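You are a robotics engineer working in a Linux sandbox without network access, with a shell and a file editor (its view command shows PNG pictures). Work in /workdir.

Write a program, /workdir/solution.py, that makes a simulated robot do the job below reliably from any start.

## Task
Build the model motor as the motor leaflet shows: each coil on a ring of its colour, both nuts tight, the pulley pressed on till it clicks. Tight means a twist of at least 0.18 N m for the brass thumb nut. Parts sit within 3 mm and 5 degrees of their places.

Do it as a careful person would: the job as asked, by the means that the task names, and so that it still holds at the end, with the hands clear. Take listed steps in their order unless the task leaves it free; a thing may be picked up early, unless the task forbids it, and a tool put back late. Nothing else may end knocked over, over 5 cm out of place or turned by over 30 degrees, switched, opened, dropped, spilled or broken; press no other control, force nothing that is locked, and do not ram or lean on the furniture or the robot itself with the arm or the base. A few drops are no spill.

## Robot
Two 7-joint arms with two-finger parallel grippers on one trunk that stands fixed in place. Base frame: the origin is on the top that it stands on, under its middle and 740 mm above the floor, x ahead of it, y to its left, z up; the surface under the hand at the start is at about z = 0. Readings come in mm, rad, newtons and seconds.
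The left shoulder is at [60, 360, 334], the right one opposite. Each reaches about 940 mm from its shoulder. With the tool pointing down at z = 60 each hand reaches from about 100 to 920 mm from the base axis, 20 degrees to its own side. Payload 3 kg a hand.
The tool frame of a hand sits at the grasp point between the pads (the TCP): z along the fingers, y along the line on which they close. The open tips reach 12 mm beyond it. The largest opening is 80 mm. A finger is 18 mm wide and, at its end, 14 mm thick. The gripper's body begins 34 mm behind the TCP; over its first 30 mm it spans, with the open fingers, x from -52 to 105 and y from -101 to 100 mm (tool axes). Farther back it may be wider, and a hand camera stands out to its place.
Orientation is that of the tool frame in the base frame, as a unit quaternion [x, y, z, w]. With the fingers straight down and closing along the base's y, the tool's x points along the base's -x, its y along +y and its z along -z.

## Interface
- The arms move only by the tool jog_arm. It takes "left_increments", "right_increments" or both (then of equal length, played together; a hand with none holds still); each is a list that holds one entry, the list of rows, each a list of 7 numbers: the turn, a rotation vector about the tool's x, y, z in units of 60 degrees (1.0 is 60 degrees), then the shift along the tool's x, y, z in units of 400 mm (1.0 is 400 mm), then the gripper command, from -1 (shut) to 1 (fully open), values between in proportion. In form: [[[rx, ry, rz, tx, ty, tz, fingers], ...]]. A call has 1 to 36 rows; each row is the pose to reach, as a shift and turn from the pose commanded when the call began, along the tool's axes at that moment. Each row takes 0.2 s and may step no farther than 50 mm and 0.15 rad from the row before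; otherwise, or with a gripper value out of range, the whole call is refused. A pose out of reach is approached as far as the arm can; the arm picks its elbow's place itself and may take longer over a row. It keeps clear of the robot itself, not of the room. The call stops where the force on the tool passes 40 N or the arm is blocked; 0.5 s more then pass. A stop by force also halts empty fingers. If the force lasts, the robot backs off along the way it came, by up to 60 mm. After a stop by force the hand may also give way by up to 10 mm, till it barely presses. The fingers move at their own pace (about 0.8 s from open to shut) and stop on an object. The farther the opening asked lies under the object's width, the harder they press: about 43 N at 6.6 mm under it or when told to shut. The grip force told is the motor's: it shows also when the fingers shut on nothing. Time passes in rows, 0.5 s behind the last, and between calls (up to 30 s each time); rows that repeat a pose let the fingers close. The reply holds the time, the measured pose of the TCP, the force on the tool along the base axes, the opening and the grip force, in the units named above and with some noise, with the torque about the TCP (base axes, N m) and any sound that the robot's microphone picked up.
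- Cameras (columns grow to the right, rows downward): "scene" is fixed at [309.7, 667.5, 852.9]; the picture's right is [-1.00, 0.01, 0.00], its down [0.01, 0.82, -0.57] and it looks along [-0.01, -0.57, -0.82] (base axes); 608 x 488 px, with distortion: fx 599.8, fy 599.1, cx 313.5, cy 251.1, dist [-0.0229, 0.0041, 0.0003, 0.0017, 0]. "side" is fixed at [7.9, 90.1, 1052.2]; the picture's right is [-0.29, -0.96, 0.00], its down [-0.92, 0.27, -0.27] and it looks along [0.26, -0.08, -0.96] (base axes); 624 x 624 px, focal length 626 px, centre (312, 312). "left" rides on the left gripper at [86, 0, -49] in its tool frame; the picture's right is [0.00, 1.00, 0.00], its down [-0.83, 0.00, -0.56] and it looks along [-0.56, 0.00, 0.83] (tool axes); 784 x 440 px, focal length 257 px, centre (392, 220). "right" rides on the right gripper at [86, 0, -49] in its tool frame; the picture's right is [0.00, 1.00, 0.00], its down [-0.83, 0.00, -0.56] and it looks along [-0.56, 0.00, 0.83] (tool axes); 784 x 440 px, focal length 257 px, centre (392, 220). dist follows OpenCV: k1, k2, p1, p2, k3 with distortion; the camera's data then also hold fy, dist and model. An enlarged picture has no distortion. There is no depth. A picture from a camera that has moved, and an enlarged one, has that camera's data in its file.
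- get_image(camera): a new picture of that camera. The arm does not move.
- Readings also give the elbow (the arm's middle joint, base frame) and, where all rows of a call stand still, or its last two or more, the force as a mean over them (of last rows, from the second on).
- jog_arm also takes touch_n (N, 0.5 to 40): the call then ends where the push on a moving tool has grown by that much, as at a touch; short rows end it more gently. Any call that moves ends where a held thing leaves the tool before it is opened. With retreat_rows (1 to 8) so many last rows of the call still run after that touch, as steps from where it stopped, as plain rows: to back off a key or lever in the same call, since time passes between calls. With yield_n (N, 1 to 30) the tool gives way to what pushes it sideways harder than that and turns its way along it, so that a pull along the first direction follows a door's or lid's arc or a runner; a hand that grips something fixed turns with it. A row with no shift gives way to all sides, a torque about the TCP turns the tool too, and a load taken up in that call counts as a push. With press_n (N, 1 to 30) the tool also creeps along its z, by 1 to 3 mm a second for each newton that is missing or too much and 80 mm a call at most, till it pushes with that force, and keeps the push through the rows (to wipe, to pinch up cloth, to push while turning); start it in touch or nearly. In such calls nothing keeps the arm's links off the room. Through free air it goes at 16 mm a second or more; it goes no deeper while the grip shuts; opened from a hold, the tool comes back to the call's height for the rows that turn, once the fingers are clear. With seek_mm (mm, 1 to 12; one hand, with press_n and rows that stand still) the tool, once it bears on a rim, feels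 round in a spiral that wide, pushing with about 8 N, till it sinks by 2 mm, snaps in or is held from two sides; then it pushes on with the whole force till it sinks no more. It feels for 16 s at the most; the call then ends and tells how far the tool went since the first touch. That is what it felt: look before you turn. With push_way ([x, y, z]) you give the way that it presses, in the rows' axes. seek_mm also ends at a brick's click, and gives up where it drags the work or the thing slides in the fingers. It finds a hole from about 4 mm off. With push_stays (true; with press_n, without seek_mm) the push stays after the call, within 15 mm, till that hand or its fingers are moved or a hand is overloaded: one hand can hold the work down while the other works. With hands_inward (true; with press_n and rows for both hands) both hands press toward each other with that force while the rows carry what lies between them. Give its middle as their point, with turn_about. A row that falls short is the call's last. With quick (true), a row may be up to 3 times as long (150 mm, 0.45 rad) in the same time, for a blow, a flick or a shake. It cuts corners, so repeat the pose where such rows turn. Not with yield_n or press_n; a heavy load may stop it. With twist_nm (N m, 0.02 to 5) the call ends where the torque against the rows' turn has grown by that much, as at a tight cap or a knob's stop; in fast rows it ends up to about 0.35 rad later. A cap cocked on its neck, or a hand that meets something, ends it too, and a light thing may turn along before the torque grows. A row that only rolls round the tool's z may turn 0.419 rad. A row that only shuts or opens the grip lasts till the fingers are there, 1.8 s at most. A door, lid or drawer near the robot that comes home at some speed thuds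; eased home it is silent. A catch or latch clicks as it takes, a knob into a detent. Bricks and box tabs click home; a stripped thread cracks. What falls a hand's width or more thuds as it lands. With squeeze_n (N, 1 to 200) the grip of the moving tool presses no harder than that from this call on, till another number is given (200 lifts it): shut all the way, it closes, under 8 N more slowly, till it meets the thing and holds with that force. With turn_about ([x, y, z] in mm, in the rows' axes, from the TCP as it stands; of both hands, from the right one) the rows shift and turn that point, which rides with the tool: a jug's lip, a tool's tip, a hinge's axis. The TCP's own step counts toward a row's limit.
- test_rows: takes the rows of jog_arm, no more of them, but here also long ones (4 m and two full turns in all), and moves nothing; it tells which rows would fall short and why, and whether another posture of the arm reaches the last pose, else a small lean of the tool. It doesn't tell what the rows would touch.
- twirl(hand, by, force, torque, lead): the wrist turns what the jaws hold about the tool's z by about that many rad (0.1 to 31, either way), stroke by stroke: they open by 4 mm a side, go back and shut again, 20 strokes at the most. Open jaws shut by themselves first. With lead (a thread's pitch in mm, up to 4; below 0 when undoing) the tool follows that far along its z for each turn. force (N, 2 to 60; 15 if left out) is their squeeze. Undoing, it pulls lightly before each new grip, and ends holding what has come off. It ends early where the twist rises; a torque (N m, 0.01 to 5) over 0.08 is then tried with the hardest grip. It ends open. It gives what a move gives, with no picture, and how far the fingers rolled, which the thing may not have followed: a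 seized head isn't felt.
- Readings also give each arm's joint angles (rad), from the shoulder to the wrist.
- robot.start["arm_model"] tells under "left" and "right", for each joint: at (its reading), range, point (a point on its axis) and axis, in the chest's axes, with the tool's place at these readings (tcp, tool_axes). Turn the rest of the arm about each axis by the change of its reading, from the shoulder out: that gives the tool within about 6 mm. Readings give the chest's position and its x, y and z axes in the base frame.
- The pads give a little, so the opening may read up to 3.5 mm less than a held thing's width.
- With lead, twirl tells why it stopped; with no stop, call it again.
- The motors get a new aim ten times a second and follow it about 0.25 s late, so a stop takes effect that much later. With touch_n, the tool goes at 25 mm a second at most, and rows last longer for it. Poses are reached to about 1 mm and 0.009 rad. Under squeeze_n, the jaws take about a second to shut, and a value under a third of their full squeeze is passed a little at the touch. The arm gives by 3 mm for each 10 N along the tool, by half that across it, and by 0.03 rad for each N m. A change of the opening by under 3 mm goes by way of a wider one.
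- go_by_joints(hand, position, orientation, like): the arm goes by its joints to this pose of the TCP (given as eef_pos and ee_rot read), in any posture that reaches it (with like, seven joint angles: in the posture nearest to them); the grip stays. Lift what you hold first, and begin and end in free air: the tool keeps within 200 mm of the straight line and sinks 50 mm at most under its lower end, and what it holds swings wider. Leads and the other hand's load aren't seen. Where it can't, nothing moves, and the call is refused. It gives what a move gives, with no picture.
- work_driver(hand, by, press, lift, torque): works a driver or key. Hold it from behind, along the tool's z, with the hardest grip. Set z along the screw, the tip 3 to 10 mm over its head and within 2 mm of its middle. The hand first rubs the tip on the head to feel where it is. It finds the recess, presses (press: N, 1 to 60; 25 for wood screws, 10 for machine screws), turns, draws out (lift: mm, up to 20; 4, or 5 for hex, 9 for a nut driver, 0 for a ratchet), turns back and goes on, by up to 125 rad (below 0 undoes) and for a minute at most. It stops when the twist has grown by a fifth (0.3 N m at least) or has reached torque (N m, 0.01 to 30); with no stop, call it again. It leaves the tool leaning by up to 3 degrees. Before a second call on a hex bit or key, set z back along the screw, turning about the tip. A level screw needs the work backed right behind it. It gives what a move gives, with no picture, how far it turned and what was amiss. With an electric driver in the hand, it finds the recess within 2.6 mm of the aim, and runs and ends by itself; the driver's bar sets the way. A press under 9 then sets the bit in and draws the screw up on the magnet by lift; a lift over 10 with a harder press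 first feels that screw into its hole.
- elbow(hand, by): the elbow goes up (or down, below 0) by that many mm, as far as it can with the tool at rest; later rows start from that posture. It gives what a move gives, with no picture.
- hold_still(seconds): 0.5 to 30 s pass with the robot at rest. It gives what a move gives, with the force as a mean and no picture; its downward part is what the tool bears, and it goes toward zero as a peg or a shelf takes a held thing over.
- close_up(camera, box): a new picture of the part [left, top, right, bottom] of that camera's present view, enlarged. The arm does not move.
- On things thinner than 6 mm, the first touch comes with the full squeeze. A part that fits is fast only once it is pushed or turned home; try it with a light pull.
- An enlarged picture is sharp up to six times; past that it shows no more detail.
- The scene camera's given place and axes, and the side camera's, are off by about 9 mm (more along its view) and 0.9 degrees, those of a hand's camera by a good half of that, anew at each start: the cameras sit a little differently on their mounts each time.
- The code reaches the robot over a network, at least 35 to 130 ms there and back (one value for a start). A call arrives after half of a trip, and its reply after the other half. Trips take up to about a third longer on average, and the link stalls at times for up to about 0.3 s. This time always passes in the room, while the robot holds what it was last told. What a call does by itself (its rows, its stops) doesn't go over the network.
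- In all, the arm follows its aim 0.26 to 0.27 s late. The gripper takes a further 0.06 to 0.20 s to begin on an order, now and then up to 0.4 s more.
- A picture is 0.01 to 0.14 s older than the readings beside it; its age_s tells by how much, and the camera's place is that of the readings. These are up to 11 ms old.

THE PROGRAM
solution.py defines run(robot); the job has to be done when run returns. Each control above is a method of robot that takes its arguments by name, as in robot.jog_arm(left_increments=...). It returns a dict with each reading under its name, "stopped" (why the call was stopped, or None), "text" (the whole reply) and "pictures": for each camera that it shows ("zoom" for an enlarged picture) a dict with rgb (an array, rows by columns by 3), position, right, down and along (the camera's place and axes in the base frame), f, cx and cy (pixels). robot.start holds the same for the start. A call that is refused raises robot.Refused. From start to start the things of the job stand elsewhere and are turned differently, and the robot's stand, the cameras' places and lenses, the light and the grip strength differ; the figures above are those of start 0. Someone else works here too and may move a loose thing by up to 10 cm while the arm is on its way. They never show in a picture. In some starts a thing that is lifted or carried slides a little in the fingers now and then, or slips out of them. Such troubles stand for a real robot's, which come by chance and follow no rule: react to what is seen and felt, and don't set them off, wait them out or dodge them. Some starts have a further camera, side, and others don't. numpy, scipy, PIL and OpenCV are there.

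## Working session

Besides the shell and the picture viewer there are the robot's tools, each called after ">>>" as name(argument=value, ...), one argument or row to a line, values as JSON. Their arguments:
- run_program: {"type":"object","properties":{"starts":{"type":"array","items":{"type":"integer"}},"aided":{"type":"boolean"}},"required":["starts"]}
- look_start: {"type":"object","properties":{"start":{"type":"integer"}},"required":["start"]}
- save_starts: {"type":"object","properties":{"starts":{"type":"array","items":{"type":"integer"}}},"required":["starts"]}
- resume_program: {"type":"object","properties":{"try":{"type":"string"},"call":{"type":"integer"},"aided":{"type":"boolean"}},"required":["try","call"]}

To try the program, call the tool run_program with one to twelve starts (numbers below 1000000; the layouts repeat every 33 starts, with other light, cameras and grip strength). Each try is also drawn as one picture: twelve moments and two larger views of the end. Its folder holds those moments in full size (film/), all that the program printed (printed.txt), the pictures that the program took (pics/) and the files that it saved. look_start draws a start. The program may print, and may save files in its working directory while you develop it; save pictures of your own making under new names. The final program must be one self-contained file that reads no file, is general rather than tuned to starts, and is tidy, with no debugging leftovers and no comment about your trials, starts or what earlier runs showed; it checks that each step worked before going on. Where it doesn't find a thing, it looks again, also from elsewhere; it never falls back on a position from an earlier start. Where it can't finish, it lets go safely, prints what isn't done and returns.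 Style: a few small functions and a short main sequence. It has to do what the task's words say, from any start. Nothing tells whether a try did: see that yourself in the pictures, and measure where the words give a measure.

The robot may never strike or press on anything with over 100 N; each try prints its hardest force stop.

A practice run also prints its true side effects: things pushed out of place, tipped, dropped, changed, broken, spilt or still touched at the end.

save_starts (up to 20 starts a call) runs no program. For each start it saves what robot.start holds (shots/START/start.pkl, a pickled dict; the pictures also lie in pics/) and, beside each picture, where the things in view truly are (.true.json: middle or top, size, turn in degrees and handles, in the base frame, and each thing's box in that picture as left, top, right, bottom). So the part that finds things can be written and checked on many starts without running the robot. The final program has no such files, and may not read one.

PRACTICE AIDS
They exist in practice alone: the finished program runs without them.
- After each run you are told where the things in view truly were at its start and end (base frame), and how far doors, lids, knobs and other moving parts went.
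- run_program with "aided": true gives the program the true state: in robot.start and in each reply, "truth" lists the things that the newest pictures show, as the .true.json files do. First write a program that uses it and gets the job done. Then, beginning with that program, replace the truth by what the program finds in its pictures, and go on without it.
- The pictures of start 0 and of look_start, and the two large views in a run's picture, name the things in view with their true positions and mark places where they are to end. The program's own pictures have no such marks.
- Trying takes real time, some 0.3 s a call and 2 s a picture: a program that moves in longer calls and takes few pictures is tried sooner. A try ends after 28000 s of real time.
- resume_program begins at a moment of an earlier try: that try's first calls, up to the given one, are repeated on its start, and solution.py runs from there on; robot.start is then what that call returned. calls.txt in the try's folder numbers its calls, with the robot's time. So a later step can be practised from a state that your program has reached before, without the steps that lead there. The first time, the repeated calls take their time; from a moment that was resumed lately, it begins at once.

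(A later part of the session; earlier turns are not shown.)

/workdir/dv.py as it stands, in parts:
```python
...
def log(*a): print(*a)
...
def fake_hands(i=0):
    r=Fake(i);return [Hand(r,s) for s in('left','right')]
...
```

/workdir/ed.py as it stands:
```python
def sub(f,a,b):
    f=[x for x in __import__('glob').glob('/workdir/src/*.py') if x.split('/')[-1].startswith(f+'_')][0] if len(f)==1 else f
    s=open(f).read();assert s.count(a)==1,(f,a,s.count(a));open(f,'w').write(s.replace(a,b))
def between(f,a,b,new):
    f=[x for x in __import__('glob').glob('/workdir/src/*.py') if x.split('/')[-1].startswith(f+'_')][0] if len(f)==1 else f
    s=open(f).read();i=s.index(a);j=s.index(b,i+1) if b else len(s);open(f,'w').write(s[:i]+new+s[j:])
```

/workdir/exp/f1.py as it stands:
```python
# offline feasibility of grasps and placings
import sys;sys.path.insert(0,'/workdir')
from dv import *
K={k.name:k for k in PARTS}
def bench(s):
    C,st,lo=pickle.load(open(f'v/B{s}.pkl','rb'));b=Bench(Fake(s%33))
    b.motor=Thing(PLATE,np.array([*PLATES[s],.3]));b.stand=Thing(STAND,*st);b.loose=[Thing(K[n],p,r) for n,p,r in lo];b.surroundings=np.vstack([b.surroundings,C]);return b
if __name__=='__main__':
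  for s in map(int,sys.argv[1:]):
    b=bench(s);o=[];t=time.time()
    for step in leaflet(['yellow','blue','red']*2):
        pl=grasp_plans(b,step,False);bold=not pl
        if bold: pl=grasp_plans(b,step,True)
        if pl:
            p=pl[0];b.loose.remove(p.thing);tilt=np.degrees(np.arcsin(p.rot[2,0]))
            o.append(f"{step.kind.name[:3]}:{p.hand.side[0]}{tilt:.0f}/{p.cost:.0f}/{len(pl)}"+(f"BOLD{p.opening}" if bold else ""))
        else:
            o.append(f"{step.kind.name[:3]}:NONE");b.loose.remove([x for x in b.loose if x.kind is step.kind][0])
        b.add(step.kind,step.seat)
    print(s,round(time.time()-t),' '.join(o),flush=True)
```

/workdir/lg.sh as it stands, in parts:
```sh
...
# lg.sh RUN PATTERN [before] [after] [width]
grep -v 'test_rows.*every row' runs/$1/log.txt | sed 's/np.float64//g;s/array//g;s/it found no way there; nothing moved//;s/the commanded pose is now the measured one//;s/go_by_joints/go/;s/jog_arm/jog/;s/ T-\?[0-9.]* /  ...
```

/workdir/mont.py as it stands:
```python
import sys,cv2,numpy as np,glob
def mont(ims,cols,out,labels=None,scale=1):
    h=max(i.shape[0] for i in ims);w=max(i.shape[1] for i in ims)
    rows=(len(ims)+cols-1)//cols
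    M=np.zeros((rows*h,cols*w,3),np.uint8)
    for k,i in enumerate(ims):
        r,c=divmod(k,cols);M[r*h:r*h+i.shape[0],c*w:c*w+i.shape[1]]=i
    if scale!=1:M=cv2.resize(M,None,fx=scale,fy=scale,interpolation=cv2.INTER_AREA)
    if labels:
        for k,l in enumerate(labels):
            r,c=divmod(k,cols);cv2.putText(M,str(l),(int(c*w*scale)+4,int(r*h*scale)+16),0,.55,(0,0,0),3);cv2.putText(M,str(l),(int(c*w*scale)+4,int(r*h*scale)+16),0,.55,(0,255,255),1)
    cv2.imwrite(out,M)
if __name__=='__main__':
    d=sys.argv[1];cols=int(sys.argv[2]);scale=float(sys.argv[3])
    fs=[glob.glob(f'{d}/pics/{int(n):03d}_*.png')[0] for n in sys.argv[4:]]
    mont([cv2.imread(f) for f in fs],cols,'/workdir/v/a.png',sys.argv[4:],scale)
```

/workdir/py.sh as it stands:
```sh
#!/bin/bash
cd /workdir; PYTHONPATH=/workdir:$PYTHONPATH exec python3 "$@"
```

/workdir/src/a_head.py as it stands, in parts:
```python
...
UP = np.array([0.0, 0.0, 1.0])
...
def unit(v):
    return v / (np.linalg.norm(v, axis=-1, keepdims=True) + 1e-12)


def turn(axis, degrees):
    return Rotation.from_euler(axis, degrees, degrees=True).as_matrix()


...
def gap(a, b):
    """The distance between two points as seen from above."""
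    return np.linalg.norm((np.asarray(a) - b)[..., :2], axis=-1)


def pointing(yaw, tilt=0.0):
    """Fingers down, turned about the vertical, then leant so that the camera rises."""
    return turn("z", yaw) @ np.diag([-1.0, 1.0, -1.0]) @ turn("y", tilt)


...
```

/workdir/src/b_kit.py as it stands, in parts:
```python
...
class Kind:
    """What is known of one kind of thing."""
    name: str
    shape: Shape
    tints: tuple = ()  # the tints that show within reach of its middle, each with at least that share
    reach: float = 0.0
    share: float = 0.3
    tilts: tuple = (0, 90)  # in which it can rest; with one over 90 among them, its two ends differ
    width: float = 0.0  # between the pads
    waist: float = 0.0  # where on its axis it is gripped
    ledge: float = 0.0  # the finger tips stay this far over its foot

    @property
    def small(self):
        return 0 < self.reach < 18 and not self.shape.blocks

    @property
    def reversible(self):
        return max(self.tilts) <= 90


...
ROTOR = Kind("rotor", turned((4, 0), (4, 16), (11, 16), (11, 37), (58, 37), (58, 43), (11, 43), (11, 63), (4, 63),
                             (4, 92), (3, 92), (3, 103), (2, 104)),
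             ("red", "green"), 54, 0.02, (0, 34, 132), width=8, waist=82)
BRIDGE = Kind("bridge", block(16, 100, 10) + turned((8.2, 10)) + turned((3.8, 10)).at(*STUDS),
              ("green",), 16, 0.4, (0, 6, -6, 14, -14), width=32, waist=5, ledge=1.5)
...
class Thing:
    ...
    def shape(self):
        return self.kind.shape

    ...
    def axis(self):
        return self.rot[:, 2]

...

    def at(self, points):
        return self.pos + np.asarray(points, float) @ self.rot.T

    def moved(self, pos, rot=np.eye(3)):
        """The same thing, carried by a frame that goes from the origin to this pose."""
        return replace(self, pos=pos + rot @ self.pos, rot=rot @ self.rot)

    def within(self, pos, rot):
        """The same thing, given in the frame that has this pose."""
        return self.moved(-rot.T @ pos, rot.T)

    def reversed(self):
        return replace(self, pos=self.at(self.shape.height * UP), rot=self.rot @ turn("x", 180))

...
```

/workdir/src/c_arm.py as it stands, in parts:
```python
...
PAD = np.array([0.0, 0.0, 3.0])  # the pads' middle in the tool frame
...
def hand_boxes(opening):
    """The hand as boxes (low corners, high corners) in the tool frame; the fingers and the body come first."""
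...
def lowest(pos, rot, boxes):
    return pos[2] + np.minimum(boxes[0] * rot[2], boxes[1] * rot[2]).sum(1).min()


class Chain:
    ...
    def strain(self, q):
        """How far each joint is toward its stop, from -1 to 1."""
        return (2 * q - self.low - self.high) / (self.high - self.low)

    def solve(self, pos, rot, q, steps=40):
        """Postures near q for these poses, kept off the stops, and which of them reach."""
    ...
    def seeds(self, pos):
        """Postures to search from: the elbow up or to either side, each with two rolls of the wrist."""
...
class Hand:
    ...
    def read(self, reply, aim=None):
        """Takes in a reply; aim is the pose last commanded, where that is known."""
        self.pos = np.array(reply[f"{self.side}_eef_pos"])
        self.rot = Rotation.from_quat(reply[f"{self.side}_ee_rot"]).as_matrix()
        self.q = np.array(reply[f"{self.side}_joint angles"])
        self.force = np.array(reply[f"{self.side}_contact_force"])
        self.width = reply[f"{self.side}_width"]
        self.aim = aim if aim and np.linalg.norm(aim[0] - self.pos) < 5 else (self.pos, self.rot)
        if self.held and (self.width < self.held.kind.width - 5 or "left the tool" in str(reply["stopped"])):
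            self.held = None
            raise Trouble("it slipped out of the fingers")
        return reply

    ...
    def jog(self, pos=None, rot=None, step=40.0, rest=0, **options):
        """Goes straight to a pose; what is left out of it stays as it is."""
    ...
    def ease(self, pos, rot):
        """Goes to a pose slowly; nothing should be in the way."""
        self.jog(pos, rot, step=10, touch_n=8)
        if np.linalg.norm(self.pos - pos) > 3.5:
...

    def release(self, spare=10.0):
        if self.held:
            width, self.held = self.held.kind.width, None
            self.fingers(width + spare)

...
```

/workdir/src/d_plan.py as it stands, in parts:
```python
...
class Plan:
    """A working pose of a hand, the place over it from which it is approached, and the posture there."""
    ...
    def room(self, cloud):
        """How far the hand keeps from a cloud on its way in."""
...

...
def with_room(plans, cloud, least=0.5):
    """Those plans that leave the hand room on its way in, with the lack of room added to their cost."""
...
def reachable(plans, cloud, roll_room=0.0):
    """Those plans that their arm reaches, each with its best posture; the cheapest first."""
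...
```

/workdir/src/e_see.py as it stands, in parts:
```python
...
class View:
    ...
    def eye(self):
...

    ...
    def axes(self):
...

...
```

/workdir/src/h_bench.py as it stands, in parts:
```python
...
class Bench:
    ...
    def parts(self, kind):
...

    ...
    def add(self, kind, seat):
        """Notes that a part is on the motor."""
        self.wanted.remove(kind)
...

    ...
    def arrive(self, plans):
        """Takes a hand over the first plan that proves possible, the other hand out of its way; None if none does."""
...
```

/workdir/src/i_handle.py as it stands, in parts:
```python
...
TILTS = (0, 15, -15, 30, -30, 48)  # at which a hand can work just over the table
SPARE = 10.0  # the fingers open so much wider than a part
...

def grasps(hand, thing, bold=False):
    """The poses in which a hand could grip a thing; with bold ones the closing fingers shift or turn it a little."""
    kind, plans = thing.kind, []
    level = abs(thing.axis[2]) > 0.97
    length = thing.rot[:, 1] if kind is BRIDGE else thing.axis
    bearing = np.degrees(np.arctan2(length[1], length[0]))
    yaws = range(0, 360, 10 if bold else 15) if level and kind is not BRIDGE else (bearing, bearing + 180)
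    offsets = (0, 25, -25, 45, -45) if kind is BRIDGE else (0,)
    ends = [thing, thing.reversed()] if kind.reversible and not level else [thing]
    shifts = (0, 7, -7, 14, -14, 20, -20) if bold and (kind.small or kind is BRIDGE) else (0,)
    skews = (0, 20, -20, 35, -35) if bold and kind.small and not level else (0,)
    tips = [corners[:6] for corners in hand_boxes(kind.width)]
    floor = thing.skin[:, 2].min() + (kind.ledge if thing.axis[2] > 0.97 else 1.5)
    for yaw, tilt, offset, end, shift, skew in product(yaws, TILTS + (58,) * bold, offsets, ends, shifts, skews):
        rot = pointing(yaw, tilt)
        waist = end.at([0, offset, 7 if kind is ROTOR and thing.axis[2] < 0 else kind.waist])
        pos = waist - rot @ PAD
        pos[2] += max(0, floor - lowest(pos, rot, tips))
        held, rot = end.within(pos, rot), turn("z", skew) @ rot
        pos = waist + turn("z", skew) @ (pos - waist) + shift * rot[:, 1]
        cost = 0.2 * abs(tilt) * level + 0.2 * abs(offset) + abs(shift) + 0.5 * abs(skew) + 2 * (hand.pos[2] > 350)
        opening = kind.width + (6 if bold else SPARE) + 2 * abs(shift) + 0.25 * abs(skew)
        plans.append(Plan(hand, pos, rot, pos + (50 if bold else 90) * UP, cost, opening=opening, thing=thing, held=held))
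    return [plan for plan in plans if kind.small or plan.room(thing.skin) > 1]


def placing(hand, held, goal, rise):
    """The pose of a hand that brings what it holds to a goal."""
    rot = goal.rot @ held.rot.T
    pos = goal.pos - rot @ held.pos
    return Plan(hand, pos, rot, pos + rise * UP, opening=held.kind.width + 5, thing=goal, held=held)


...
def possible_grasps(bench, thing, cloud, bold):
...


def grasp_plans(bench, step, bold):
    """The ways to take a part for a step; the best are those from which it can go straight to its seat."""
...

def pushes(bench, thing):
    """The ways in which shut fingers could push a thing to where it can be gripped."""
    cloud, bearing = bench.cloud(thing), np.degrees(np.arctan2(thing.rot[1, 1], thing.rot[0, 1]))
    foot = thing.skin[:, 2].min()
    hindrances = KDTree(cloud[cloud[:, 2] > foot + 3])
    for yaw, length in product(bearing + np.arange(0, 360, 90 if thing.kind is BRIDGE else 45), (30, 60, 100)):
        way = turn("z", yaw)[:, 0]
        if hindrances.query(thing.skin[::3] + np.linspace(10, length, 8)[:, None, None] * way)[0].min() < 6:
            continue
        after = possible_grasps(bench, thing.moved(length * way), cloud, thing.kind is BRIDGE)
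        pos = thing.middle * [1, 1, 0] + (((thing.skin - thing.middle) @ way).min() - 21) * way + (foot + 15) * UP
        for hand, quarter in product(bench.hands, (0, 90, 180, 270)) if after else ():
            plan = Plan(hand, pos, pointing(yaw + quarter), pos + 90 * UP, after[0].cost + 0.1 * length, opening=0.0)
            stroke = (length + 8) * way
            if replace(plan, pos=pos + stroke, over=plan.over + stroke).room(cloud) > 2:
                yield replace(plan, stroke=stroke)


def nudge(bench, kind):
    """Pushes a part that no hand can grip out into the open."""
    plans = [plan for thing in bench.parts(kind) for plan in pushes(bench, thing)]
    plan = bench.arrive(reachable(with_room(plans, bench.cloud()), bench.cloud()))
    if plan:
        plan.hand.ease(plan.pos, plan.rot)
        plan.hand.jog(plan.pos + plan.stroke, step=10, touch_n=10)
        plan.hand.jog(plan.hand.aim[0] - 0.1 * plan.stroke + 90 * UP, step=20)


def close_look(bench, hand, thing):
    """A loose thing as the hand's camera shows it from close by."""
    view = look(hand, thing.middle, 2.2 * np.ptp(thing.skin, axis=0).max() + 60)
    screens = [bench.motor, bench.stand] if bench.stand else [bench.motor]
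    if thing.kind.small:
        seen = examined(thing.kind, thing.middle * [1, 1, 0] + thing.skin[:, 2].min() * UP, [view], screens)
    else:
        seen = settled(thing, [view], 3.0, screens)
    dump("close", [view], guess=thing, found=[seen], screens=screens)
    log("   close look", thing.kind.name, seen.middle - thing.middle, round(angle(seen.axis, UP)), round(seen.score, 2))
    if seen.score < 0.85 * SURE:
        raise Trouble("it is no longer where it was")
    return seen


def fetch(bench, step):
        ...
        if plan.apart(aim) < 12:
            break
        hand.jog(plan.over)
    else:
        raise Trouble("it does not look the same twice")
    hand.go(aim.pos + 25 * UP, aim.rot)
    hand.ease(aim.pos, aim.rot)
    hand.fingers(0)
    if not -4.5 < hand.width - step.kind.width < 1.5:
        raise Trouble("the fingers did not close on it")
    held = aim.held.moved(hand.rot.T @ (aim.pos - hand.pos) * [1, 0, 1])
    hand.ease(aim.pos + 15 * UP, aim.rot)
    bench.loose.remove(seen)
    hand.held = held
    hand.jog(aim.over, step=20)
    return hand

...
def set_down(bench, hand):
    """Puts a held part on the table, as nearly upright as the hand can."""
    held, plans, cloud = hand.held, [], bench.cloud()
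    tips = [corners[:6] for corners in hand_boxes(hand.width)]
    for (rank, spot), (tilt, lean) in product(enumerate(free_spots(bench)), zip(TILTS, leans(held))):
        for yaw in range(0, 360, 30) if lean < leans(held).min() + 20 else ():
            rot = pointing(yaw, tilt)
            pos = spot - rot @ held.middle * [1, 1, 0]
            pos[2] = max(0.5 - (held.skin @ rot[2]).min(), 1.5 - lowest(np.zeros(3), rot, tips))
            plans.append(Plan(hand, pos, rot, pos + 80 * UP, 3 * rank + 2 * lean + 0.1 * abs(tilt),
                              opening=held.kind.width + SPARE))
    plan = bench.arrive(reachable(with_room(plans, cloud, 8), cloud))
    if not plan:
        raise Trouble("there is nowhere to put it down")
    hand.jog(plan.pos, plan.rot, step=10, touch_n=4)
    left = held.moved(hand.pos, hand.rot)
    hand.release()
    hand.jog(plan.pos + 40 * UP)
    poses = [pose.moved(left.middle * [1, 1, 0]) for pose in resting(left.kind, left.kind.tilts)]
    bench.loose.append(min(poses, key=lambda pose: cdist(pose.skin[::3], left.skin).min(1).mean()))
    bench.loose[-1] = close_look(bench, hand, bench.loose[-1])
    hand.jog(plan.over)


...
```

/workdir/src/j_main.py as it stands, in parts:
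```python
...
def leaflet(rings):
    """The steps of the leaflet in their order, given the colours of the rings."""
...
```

```bash
cd /workdir && python3 - <<'E'
from ed import *
sub('b','''    def at(self, points):
        return self.pos''','''    @property
    def span(self):
        """How wide it is between the pads, when it is given in the tool frame."""
        return self.shape.height if abs(self.axis[1]) > 0.7 else self.kind.width

    def at(self, points):
        return self.pos''')
sub('c','self.width < self.held.kind.width - 5','self.width < self.held.span - 5')
sub('c','self.held.kind.width, None','self.held.span, None')
sub('i','opening=held.kind.width + 5','opening=held.span + 5')
sub('i','hand.width - step.kind.width','hand.width - aim.held.span')
sub('i','opening=held.kind.width + SPARE','opening=held.span + SPARE')
between('i','def grasps(','def placing(','''def grasps(hand, thing, bold=False):
    """The poses in which a hand could grip a thing; with bold ones the closing fingers shift or turn it a little."""
    kind, skin, plans = thing.kind, thing.skin, []
    level = abs(thing.axis[2]) > 0.96
    lying = kind.small and not level
    length = thing.rot[:, 1] if kind is BRIDGE else thing.axis
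    step = (10 if bold else 15) if level and kind is not BRIDGE else 90 if lying and bold else 180
    yaws = np.degrees(np.arctan2(length[1], length[0])) * (step >= 90) + np.arange(0, 360, step)
    offsets = (0, 25, -25, 45, -45) if kind is BRIDGE else (0,)
    ends = [thing, thing.reversed()] if kind.reversible and not level else [thing]
    shifts = (0, 7, -7, 14, -14, 20, -20) if bold and (kind.small or kind is BRIDGE) else (0,)
    skews = (0, 15, -15, 30, -30) if bold and lying else (0,)
    tips = [corners[:6] for corners in hand_boxes(kind.width)]
    floor = skin[:, 2].min() + (kind.ledge if thing.axis[2] > 0.96 else 1.5)
    for yaw, tilt, offset, end in product(yaws, TILTS + (58,) * bold, offsets, ends):
        square = pointing(yaw, tilt)
        waist = end.at([0, offset, 7 if kind is ROTOR and thing.axis[2] < 0 else kind.waist])
        waist = thing.middle if abs(square[:, 1] @ thing.axis) > 0.7 else waist
        away = max(0, floor - lowest(waist - square @ PAD, square, tips)) * UP - square @ PAD
        held = end.within(waist + away, square)
        for shift, skew in product(shifts, skews):
            rot = turn("z", skew) @ square
            pos = waist + turn("z", skew) @ away + shift * rot[:, 1]
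            width = kind.width if kind is ROTOR else round(2 * abs((skin - pos) @ rot[:, 1]).max())
            cost = 0.2 * (abs(tilt) * level + abs(offset)) + abs(shift) + 0.5 * abs(skew) + 2 * (hand.pos[2] > 350)
            plans.append(Plan(hand, pos, rot, pos + (50 if bold else 90) * UP, cost,
                              opening=width + (6 if bold else SPARE), thing=thing, held=held))
    return [plan for plan in plans if plan.opening <= 80 and (kind.small or plan.room(skin) > 1)]


''')
between('i','def pushes(','def close_look(','''def pushes(bench, thing):
    """The ways in which shut fingers could push a thing to where it can be gripped."""
    cloud, skin, bridge = bench.cloud(thing), thing.skin, thing.kind is BRIDGE
    foot, bearing = skin[:, 2].min(), np.degrees(np.arctan2(thing.rot[1, 1], thing.rot[0, 1]))
    hindrances, tips = KDTree(cloud[cloud[:, 2] > foot + 3]), [corners[:6] for corners in hand_boxes(0.0)]
    for yaw in bearing + np.arange(0, 360, 90 if bridge else 30):
        way = turn("z", yaw)[:, 0]
        for length in (25, 50, 80, 120, 170)[:None if bridge else 3]:
            if hindrances.query(skin[::3] + np.linspace(10, length, 12)[:, None, None] * way)[0].min() < 4:
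                break
            after = possible_grasps(bench, thing.moved(length * way), cloud, False)
            behind_it = thing.middle * [1, 1, 0] + (((skin - thing.middle) @ way).min() - 22) * way
            for hand, quarter, tilt in product(bench.hands, range(0, 360, 45), (0, 30, -30, 48, 58)) if after else ():
                rot, stroke = pointing(yaw + quarter, tilt), (length + 10) * way
                pos = behind_it - rot @ PAD * [1, 1, 0] + (foot + 2.5 - lowest(np.zeros(3), rot, tips)) * UP
                cost = after[0].cost + 30 / len(after) + 0.1 * (length + abs(tilt)) + 5 * (quarter % 90 > 0)
                plan = Plan(hand, pos, rot, pos + 60 * UP, cost, opening=0.0, stroke=stroke)
                if replace(plan, pos=pos + stroke, over=plan.over + stroke).room(cloud) > 2:
                    yield plan


def nudge(bench, kind):
    """Pushes a part that no hand can grip out into the open."""
    plans = [plan for thing in bench.parts(kind) for plan in pushes(bench, thing)]
    plan = bench.arrive(reachable(with_room(plans, bench.cloud()), bench.cloud()))
    if plan:
        log("   nudge", plan.hand.side, plan.pos, plan.rot[:, 2].round(2).tolist(), plan.stroke)
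        plan.hand.ease(plan.pos, plan.rot)
        plan.hand.jog(plan.pos + plan.stroke, step=10, touch_n=10)
        plan.hand.jog(plan.hand.aim[0] - 5 * unit(plan.stroke) + 60 * UP, step=20)


''')
E
cat > exp/n1.py <<'E'
import sys;sys.path.insert(0,'/workdir');sys.path.insert(0,'/workdir/exp')
from f1 import *
for a in sys.argv[1:]:
    s,k=map(int,a.split(':'));b=bench(s);steps=leaflet(['yellow','blue','red']*2)
    for step in steps[:k]:
        b.loose.remove(max(b.parts(step.kind),key=lambda t:t.pos[0]));b.add(step.kind,step.seat)
    th=b.parts(steps[k].kind)[0];t=time.time();G=grasp_plans(b,steps[k],True)
    print(s,th.middle,th.axis,'bold',len(G),round(time.time()-t),[(p.hand.side,p.rot[:,2],p.opening,round(p.cost),round(p.room(b.cloud(th)),1)) for p in G[:3]])
    t=time.time();P=list(pushes(b,th));n=len(P);P=reachable(with_room(P,b.cloud()),b.cloud())
    print('   push',n,len(P),round(time.time()-t),[(p.hand.side,p.pos,p.rot[:,2],p.stroke,round(p.cost)) for p in P[:3]],flush=True)
E
(./py.sh exp/n1.py 38:11 34:10 36:10) > v/o1.txt 2>&1 & (./py.sh exp/n1.py 64:10 64:11 39:10 55:11) > v/o2.txt 2>&1; wait; cat v/o1.txt v/o2.txt | sed 's/array//g;s/np.float64//g' | cut -c1-330
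```

```text
38 [ 157.32 -138.93    8.99] [ 0. -0.  1.] bold 1680 18 [('left', ([ 0.,  0., -1.]), 30, 19, (30.0)), ('left', ([ 0.,  0., -1.]), 30, 19, (30.0)), ('left', ([ 0.,  0., -1.]), 29, 19, (30.0))]
   push 1246 543 59 [('left', ([ 186.54, -155.8 ,   14.49]), ([ 0.,  0., -1.]), ([-30.31,  17.5 ,   0.  ]), 13), ('left', ([ 174.09, -167.98,   14.49]), ([ 0.,  0., -1.]), ([-17.5 ,  30.31,   0.  ]), 13), ('left', ([ 191.12, -138.93,   14.49]), ([ 0.,  0., -1.]), ([-35.,   0.,   0.]), 13)]
34 [456.92 196.34   5.  ] [-0. -0.  1.] bold 0 2 []
   push 110 26 7 [('left', ([445.56,  74.87,  14.5 ]), ([ 0.,  0., -1.]), ([ 12.11, 129.44,   0.  ]), 27), ('right', ([445.56,  74.87,  14.5 ]), ([ 0.,  0., -1.]), ([ 12.11, 129.44,   0.  ]), 27), ('left', ([445.56,  74.87,  14.5 ]), ([ 0.,  0., -1.]), ([ 8.38, 89.61,  0.  ]), 28)]
36 [451.35 168.62   5.  ] [-0.  0.  1.] bold 0 4 []
   push 4 4 5 [('right', ([465.91,  47.49,  14.5 ]), ([ 0.,  0., -1.]), ([-21.49, 178.71,   0.  ]), 46), ('left', ([465.91,  47.49,  14.5 ]), ([ 0.,  0., -1.]), ([-21.49, 178.71,   0.  ]), 47), ('right', ([464.42,  47.31,  17.89]), ([ 0.5 ,  0.06, -0.87]), ([-21.49, 178.71,   0.  ]), 53)]
64 [440.94  70.57   4.99] [-0.  0.  1.] bold 0 5 []
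   push 4 4 6 [('right', ([462.82, -49.45,  14.49]), ([ 0.,  0., -1.]), ([-23.31, 127.89,   0.  ]), 39), ('left', ([462.82, -49.45,  14.49]), ([ 0.,  0., -1.]), ([-23.31, 127.89,   0.  ]), 40), ('right', ([462.82, -49.45,  14.49]), ([ 0.,  0., -1.]), ([-16.14,  88.54,   0.  ]), 83)]
64 [ 185.78 -324.58    9.  ] [ 0. -0.  1.] bold 60 21 [('left', ([-0.49,  0.09, -0.87]), 30, 29, (10.0)), ('left', ([-0.47,  0.17, -0.87]), 30, 31, (9.2)), ('left', ([-0.49,  0.09, -0.87]), 44, 35, (12.7))]
   push 78 0 46 []
39 [440.5  203.76   5.  ] [-0.  0.  1.] bold 4 2 [('right', ([-0.01,  0.26, -0.97]), 78, 55, (0.7)), ('left', ([-0.01,  0.26, -0.97]), 78, 56, (0.7)), ('right', ([-0.01,  0.26, -0.97]), 78, 60, (0.7))]
   push 80 18 5 [('left', ([446.82,  81.92,  14.5 ]), ([ 0.,  0., -1.]), ([ -6.74, 129.83,   0.  ]), 28), ('right', ([446.82,  81.92,  14.5 ]), ([ 0.,  0., -1.]), ([ -6.74, 129.83,   0.  ]), 28), ('left', ([446.82,  81.92,  14.5 ]), ([ 0.,  0., -1.]), ([ -9.34, 179.76,   0.  ]), 30)]
55 [ 368.57 -432.46    9.  ] [-0. -0.  1.] bold 62 29 [('right', ([-0.47,  0.17, -0.87]), 30, 39, (4.7)), ('right', ([-0.43,  0.25, -0.87]), 30, 43, (2.4)), ('right', ([-0.49,  0.09, -0.87]), 30, 44, (1.7))]
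   push 68 0 32 []
```

```bash
cd /workdir && python3 - <<'E'
from ed import *
sub('i','if bold and (kind.small or kind is BRIDGE) else (0,)','if bold and kind.small else (0,)')
E
sed -i 's/key=lambda t:t.pos\[0\]/key=lambda t:(t.axis[2]>.9,t.pos[0])/' exp/n1.py
(./py.sh exp/n1.py 38:11 52:13) > v/o1.txt 2>&1 & (./py.sh exp/n1.py 55:11 ) > v/o2.txt 2>&1; wait; cat v/o1.txt v/o2.txt | sed 's/array//g;s/np.float64//g' | cut -c1-330
```

```text
38 [ 199.15 -354.77   11.71] [-0.12 -0.99 -0.  ] bold 1 10 [('left', ([-0.24, -0.1 , -0.97]), 47, 517, (1.7))]
   push 62 0 5 []
52 [180.6  284.88   7.49] [ 0. -0.  1.] bold 12 32 [('right', ([-0.13,  0.22, -0.97]), 32, 213, (6.0)), ('right', ([-0.09,  0.24, -0.97]), 32, 221, (1.0)), ('right', ([-0.13,  0.22, -0.97]), 46, 221, (4.1))]
   push 12 0 75 []
55 [ 417.77 -485.52   11.74] [ 0.9  -0.45  0.  ] bold 42 7 [('right', ([ 0.,  0., -1.]), 31, 399, (2.9)), ('right', ([ 0.,  0., -1.]), 45, 406, (2.9)), ('right', ([ 0.,  0., -1.]), 45, 406, (2.9))]
   push 60 20 10 [('right', ([ 417.71, -521.86,   14.5 ]), ([ 0.,  0., -1.]), ([ 0.14, 90.  ,  0.  ]), 37), ('right', ([ 416.21, -521.86,   17.9 ]), ([ 0.5 , -0.  , -0.87]), ([ 0.14, 90.  ,  0.  ]), 43), ('right', ([ 433.69, -455.05,   17.9 ]), ([ 0.43, -0.25, -0.87]), ([-30.08, -51.91,   0.  ]), 47)]
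```

```bash
cd /workdir && cat > exp/s11.py <<'E'
from dv import *
L,R=fake_hands();ch=R.chain;print(ch.low,ch.high)
rng=np.random.default_rng(0)
for r in (120,140,170,200,240,280):
    o=[]
    for tilt in (0,15,30,48):
        # leaning in toward the pedestal
        pos=np.array([60+r,-360,18.]);res=[]
        for rot in (pointing(0,tilt),pointing(180,tilt),pointing(0,-tilt),pointing(180,-tilt)):
            if rot[0,2]>1e-6: continue
            q0=rng.uniform(ch.low,ch.high,(150,7));q,g=ch.solve(pos[None],rot[None],q0,60)
            q=q[g];q=q[(abs(q[:,0])<1.6)&(abs(q[:,2])<1.6)]
            s=ch.seeds(pos[None])[0];_,g2=ch.solve(pos[None],rot[None],s)
            if len(q): k=(8*(abs(ch.strain(q))**12).sum(1)+2*abs(q[:,2])+2*abs(q[:,4])).argmin();res.append((len(q),int(g2.sum()),q[k].round(1).tolist()))
        print(r,tilt,res[:2])
E
./py.sh exp/s11.py
```

```text
[-2.86 -1.73 -2.86  0.1  -2.86 -0.58 -3.65] [2.86 1.73 2.86 3.04 2.86 3.12 2.08]
120 0 []
120 15 [(13, 0, [-0.3, 0.4, 0.6, 2.9, 2.2, -0.2, -1.9]), (10, 0, [0.2, 0.4, -0.5, 2.9, -2.3, -0.2, -1.1])]
120 30 [(7, 0, [-0.5, 0.7, 0.6, 2.7, 2.4, -0.5, -2.3]), (8, 0, [0.5, 0.7, -0.6, 2.7, -2.5, -0.5, -0.8])]
120 48 [(21, 6, [0.1, 0.3, -0.1, 2.9, 0.1, 0.7, -0.1]), (19, 3, [0.0, 0.3, -0.0, 2.9, 0.0, 0.7, -3.1])]
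140 0 [(6, 0, [0.6, 0.3, -0.3, 3.0, 2.6, 0.1, -2.2]), (15, 0, [-0.7, 0.3, 0.3, 3.0, -2.6, 0.1, -1.0])]
140 15 [(9, 0, [-0.4, 0.5, 0.7, 2.9, 2.1, -0.3, -1.9]), (12, 0, [0.3, 0.5, -0.6, 2.8, -2.3, -0.3, -1.1])]
140 30 [(3, 2, [0.2, 0.6, -0.3, 2.6, -2.8, -0.5, -3.5]), (2, 1, [-1.6, 0.6, 1.0, 3.0, -1.2, 0.8, -2.4])]
140 48 [(25, 6, [0.0, 0.3, -0.0, 2.9, 0.0, 0.8, -0.0]), (25, 3, [-0.1, 0.3, 0.1, 2.9, -0.0, 0.8, -3.1])]
170 0 [(5, 1, [0.6, 0.3, -0.2, 2.9, 2.4, 0.1, -2.1]), (23, 2, [-0.6, 0.3, 0.2, 2.9, -2.4, 0.1, -1.1])]
170 15 [(14, 0, [-0.5, 0.5, 0.6, 2.8, 2.3, -0.3, -2.1]), (12, 0, [0.4, 0.5, -0.6, 2.7, -2.3, -0.3, -1.0])]
170 30 [(13, 3, [1.5, 0.6, -1.1, 2.9, 1.1, 0.9, -0.7]), (2, 2, [-1.1, 0.4, 0.8, 3.0, -0.7, 0.6, -2.6])]
170 48 [(31, 6, [-0.0, 0.3, 0.0, 2.8, -0.0, 0.8, 0.0]), (31, 3, [-0.4, 0.4, 0.3, 2.8, -0.2, 0.9, -3.0])]
200 0 [(19, 2, [0.4, 0.3, -0.1, 2.9, 2.3, 0.0, -2.0]), (27, 2, [-0.4, 0.3, 0.1, 2.9, -2.3, 0.0, -1.2])]
200 15 [(14, 2, [1.5, 0.5, -1.0, 3.0, 1.4, 0.6, -0.9]), (12, 1, [-1.5, 0.5, 1.0, 3.0, -1.4, 0.6, -2.3])]
200 30 [(24, 6, [-0.0, 0.2, 0.0, 2.9, -0.0, 0.5, 0.0]), (19, 3, [-0.2, 0.2, 0.2, 2.9, -0.1, 0.5, -3.1])]
200 48 [(34, 6, [-0.1, 0.4, 0.1, 2.7, -0.1, 0.9, 0.0]), (27, 3, [0.0, 0.4, -0.0, 2.7, 0.0, 0.9, -3.2])]
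240 0 [(25, 3, [0.5, 0.3, -0.1, 2.8, 1.9, 0.0, -1.5]), (34, 4, [-0.2, 0.3, -0.1, 2.8, -2.0, -0.0, -1.4])]
240 15 [(38, 6, [-0.0, 0.2, 0.0, 3.0, -0.0, 0.2, 0.0]), (29, 3, [-0.0, 0.2, 0.0, 3.0, -0.0, 0.2, -3.1])]
240 30 [(26, 6, [0.0, 0.3, -0.0, 2.8, 0.0, 0.6, -0.0]), (22, 3, [0.0, 0.3, -0.0, 2.8, 0.0, 0.6, -3.1])]
240 48 [(42, 6, [0.0, 0.4, -0.0, 2.6, 0.0, 1.0, -0.0]), (41, 3, [-0.0, 0.4, 0.0, 2.6, -0.0, 1.0, -3.1])]
280 0 [(43, 5, [0.4, 0.3, -0.0, 2.8, 1.5, 0.0, -1.2]), (48, 5, [-0.3, 0.3, -0.0, 2.8, -1.5, -0.0, -2.0])]
280 15 [(35, 6, [-0.0, 0.2, 0.0, 2.9, -0.0, 0.3, 0.0]), (20, 3, [-0.0, 0.2, 0.0, 2.9, -0.0, 0.3, -3.1])]
280 30 [(45, 6, [-0.2, 0.3, 0.1, 2.7, -0.1, 0.7, 0.1]), (31, 3, [0.0, 0.3, -0.0, 2.7, 0.0, 0.7, -3.1])]
280 48 [(35, 6, [-0.1, 0.5, 0.0, 2.5, -0.0, 1.0, 0.0]), (24, 3, [-0.2, 0.5, 0.2, 2.5, -0.1, 1.1, -3.1])]
```

```bash
cd /workdir && python3 - <<'E'
from ed import *
between('c','    def seeds(self, pos):','class Hand:','''    def seeds(self, pos):
        """Postures to search from: the elbow up, and the elbow out or, near the shoulder, the wrist turned over."""
        away = pos - self.shoulder
        wide, folded = (np.array([(*arm, roll) for roll in (-2.2, 0.6) for arm in (
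            (0, 0, 0, 2.4, 0, 0.9), other, np.multiply(other, [-1, 1, -1, 1, -1, 1]))])
            for other in ((0.9, -0.8, -0.9, 2.4, -0.7, 0.9), (0, 0.35, 0, 2.9, 2.3, 0)))
        bearing = np.arctan2(away[:, 1], away[:, 0]) * np.sign(self.axes[0, 2])
        near = gap(pos, self.shoulder) < 230
        return np.where(near[:, None, None], folded, wide) + bearing[:, None, None] * np.eye(7)[0]


''')
E
cat > exp/n2.py <<'E'
import sys;sys.path.insert(0,'/workdir');sys.path.insert(0,'/workdir/exp')
from f1 import *
for a in sys.argv[1:]:
    s,k=map(int,a.split(':'));b=bench(s);steps=leaflet(['yellow','blue','red']*2)
    for step in steps[:k]:
        b.loose.remove(max(b.parts(step.kind),key=lambda t:(t.axis[2]>.9,min(gap(t.pos,h.chain.shoulder) for h in b.hands))));b.add(step.kind,step.seat)
    th=b.parts(steps[k].kind)[0]
    for bold in (False,True):
        t=time.time();G=grasp_plans(b,steps[k],bold)
        print(s,th.middle,th.axis,bold,Counter(p.hand.side for p in G),round(time.time()-t),[(p.hand.side,p.rot[:,2],p.opening,round(p.cost),round(p.room(b.cloud(th)),1),p.q.round(1)) for p in G[:2]],flush=True)
        if G: break
E
(./py.sh exp/n2.py 38:11 52:13 52:14 52:4) > v/o1.txt 2>&1 & (./py.sh exp/n2.py 64:11 39:11 39:6 53:6 55:6 ) > v/o2.txt 2>&1; wait; cat v/o1.txt v/o2.txt | sed 's/array//g;s/np.float64//g;s/  */ /g' | cut -c1-330
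```

```text
38 [ 199.15 -354.77 11.71] [-0.12 -0.99 -0. ] False Counter() 0 []
38 [ 199.15 -354.77 11.71] [-0.12 -0.99 -0. ] True Counter({'right': 2, 'left': 1}) 9 [('left', ([-0.24, -0.1 , -0.97]), 47, 517, (1.7), ([ 1. , 0.9, 0.4, 1.5, -0.1, 0.8, -1.4])), ('right', ([-0.24, -0.1 , -0.97]), 47, 518, (1.7), ([-0.5, 0.3, 0.9, 2.9, 2.5, -0.4, 0.7]))]
52 [180.6 284.88 7.49] [ 0. -0. 1.] False Counter({'right': 1, 'left': 1}) 3 [('right', ([-0.13, 0.22, -0.97]), 36.0, 221, (3.8), ([ 1. , 0.6, 0.3, 2. , -0. , 0.4, -0.8])), ('left', ([-0.13, 0.22, -0.97]), 36.0, 233, (3.8), ([-0.3, 0.2, 1.2, 2.9, 2.7, -0.5, 0.2]))]
52 [179.59 370.45 7.99] [ 0. -0. 1.] False Counter() 2 []
52 [179.59 370.45 7.99] [ 0. -0. 1.] True Counter({'right': 12}) 22 [('right', ([-0.5 , 0. , -0.87]), 40, 27, (3.8), ([ 1. , 1.1, 0.5, 1.1, 0. , 1.1, -1.9])), ('right', ([-0.5 , 0. , -0.87]), 54, 34, (3.8), ([ 1. , 1.1, 0.5, 1.2, 0. , 1.1, -1.9]))]
52 [ 82.51 501.9 12.01] [-0. -0. 1.] False Counter({'left': 5}) 2 [('left', ([-0.13, -0.22, -0.97]), 40.0, 63, (7.2), ([-2.4, 0.2, 1.2, 2.8, 2.8, -0.5, 0.2])), ('left', ([-0.07, -0.25, -0.97]), 40.0, 63, (10.1), ([-2.6, 0.2, 1.3, 2.8, 2.8, -0.5, 0.4]))]
64 [ 185.78 -324.58 9. ] [ 0. -0. 1.] False Counter({'left': 2}) 2 [('left', ([-0.48, 0.13, -0.87]), 34.0, 33, (9.6), ([ 0.9, 1. , 0.5, 1.3, 0.1, 1.3, -2.1])), ('left', ([-0.5 , 0. , -0.87]), 33.0, 42, (0.9), ([ 0.9, 0.9, 0.5, 1.4, 0.1, 1.1, -1.9]))]
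39 [ 196.77 -267.87 8.99] [ 0. -0. 1.] False Counter({'left': 9, 'right': 5}) 2 [('left', ([-0.48, 0.13, -0.87]), 34.0, 24, (17.5), ([1.2, 0.7, 0. , 1.6, 0.5, 1.2, 0.7])), ('left', ([-0.5 , 0. , -0.87]), 33.0, 24, (8.2), ([1.2, 0.7, 0. , 1.7, 0.6, 1.1, 0.9]))]
39 [210.57 369.68 12. ] [ 0. -0. 1.] False Counter({'right': 6, 'left': 4}) 2 [('right', ([-0.48, -0.13, -0.87]), 40.0, 31, (22.4), ([ 1.2, 1.2, 0.2, 0.7, 0.3, 1.5, -2.2])), ('right', ([-0.43, 0.25, -0.87]), 40.0, 31, (11.5), ([ 0.9, 0.9, 0.5, 1.5, 0.1, 0.8, -1.5]))]
53 [203.43 409.65 12. ] [ 0. -0. 1.] False Counter() 1 []
53 [203.43 409.65 12. ] [ 0. -0. 1.] True Counter({'left': 36, 'right': 5}) 17 [('left', ([-0.26, 0. , -0.97]), 36, 30, (15.7), ([-1. , 0.3, 0.9, 2.8, 2.5, -0.5, 0.6])), ('left', ([-0.25, -0.04, -0.97]), 36, 31, (14.0), ([-1.1, 0.4, 1. , 2.8, 2.5, -0.5, 0.7]))]
55 [ 16.84 -228.83 11.99] [0. 0. 1.] False Counter({'right': 1, 'left': 1}) 2 [('right', ([ 0.13, -0.22, -0.97]), 40.0, 235, (3.3), ([ 0.7, 0.2, 1.4, 2.9, 2.8, -0.5, 0.4])), ('left', ([ 0.19, -0.72, -0.67]), 40.0, 240, (9.0), ([-0.3, -1. , 2.1, 2.1, 2.5, 0.2, 1.6]))]
```

```bash
cd /workdir && ls && wc -l src/*.py && cat mk.sh && ls runs | tail -20
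```

```text
__pycache__
dv.py
ed.py
exp
lg.sh
mk.sh
mont.py
pics
py.sh
runs
shots
solution.py
src
start0
truth.py
v
vis0.py
   71 src/a_head.py
  156 src/b_kit.py
  166 src/c_arm.py
  129 src/d_plan.py
   46 src/dev.py
  183 src/e_see.py
   75 src/f_map.py
  150 src/g_find.py
  197 src/h_bench.py
  316 src/i_handle.py
   68 src/j_main.py
 1557 total
#!/bin/bash
# mk.sh exp.py : dev build
cd /workdir; cat src/[a-z]_*.py src/dev.py "$@" > solution.py; python3 -m py_compile solution.py && echo built
022_start104
022_start107
022_start121
022_start130
023_start0
024_start0
024_start1
024_start8
025_start133
025_start135
025_start137
025_start138
025_start139
025_start140
025_start152
025_start154
025_start161
025_start163
026_start163
027_start163
```

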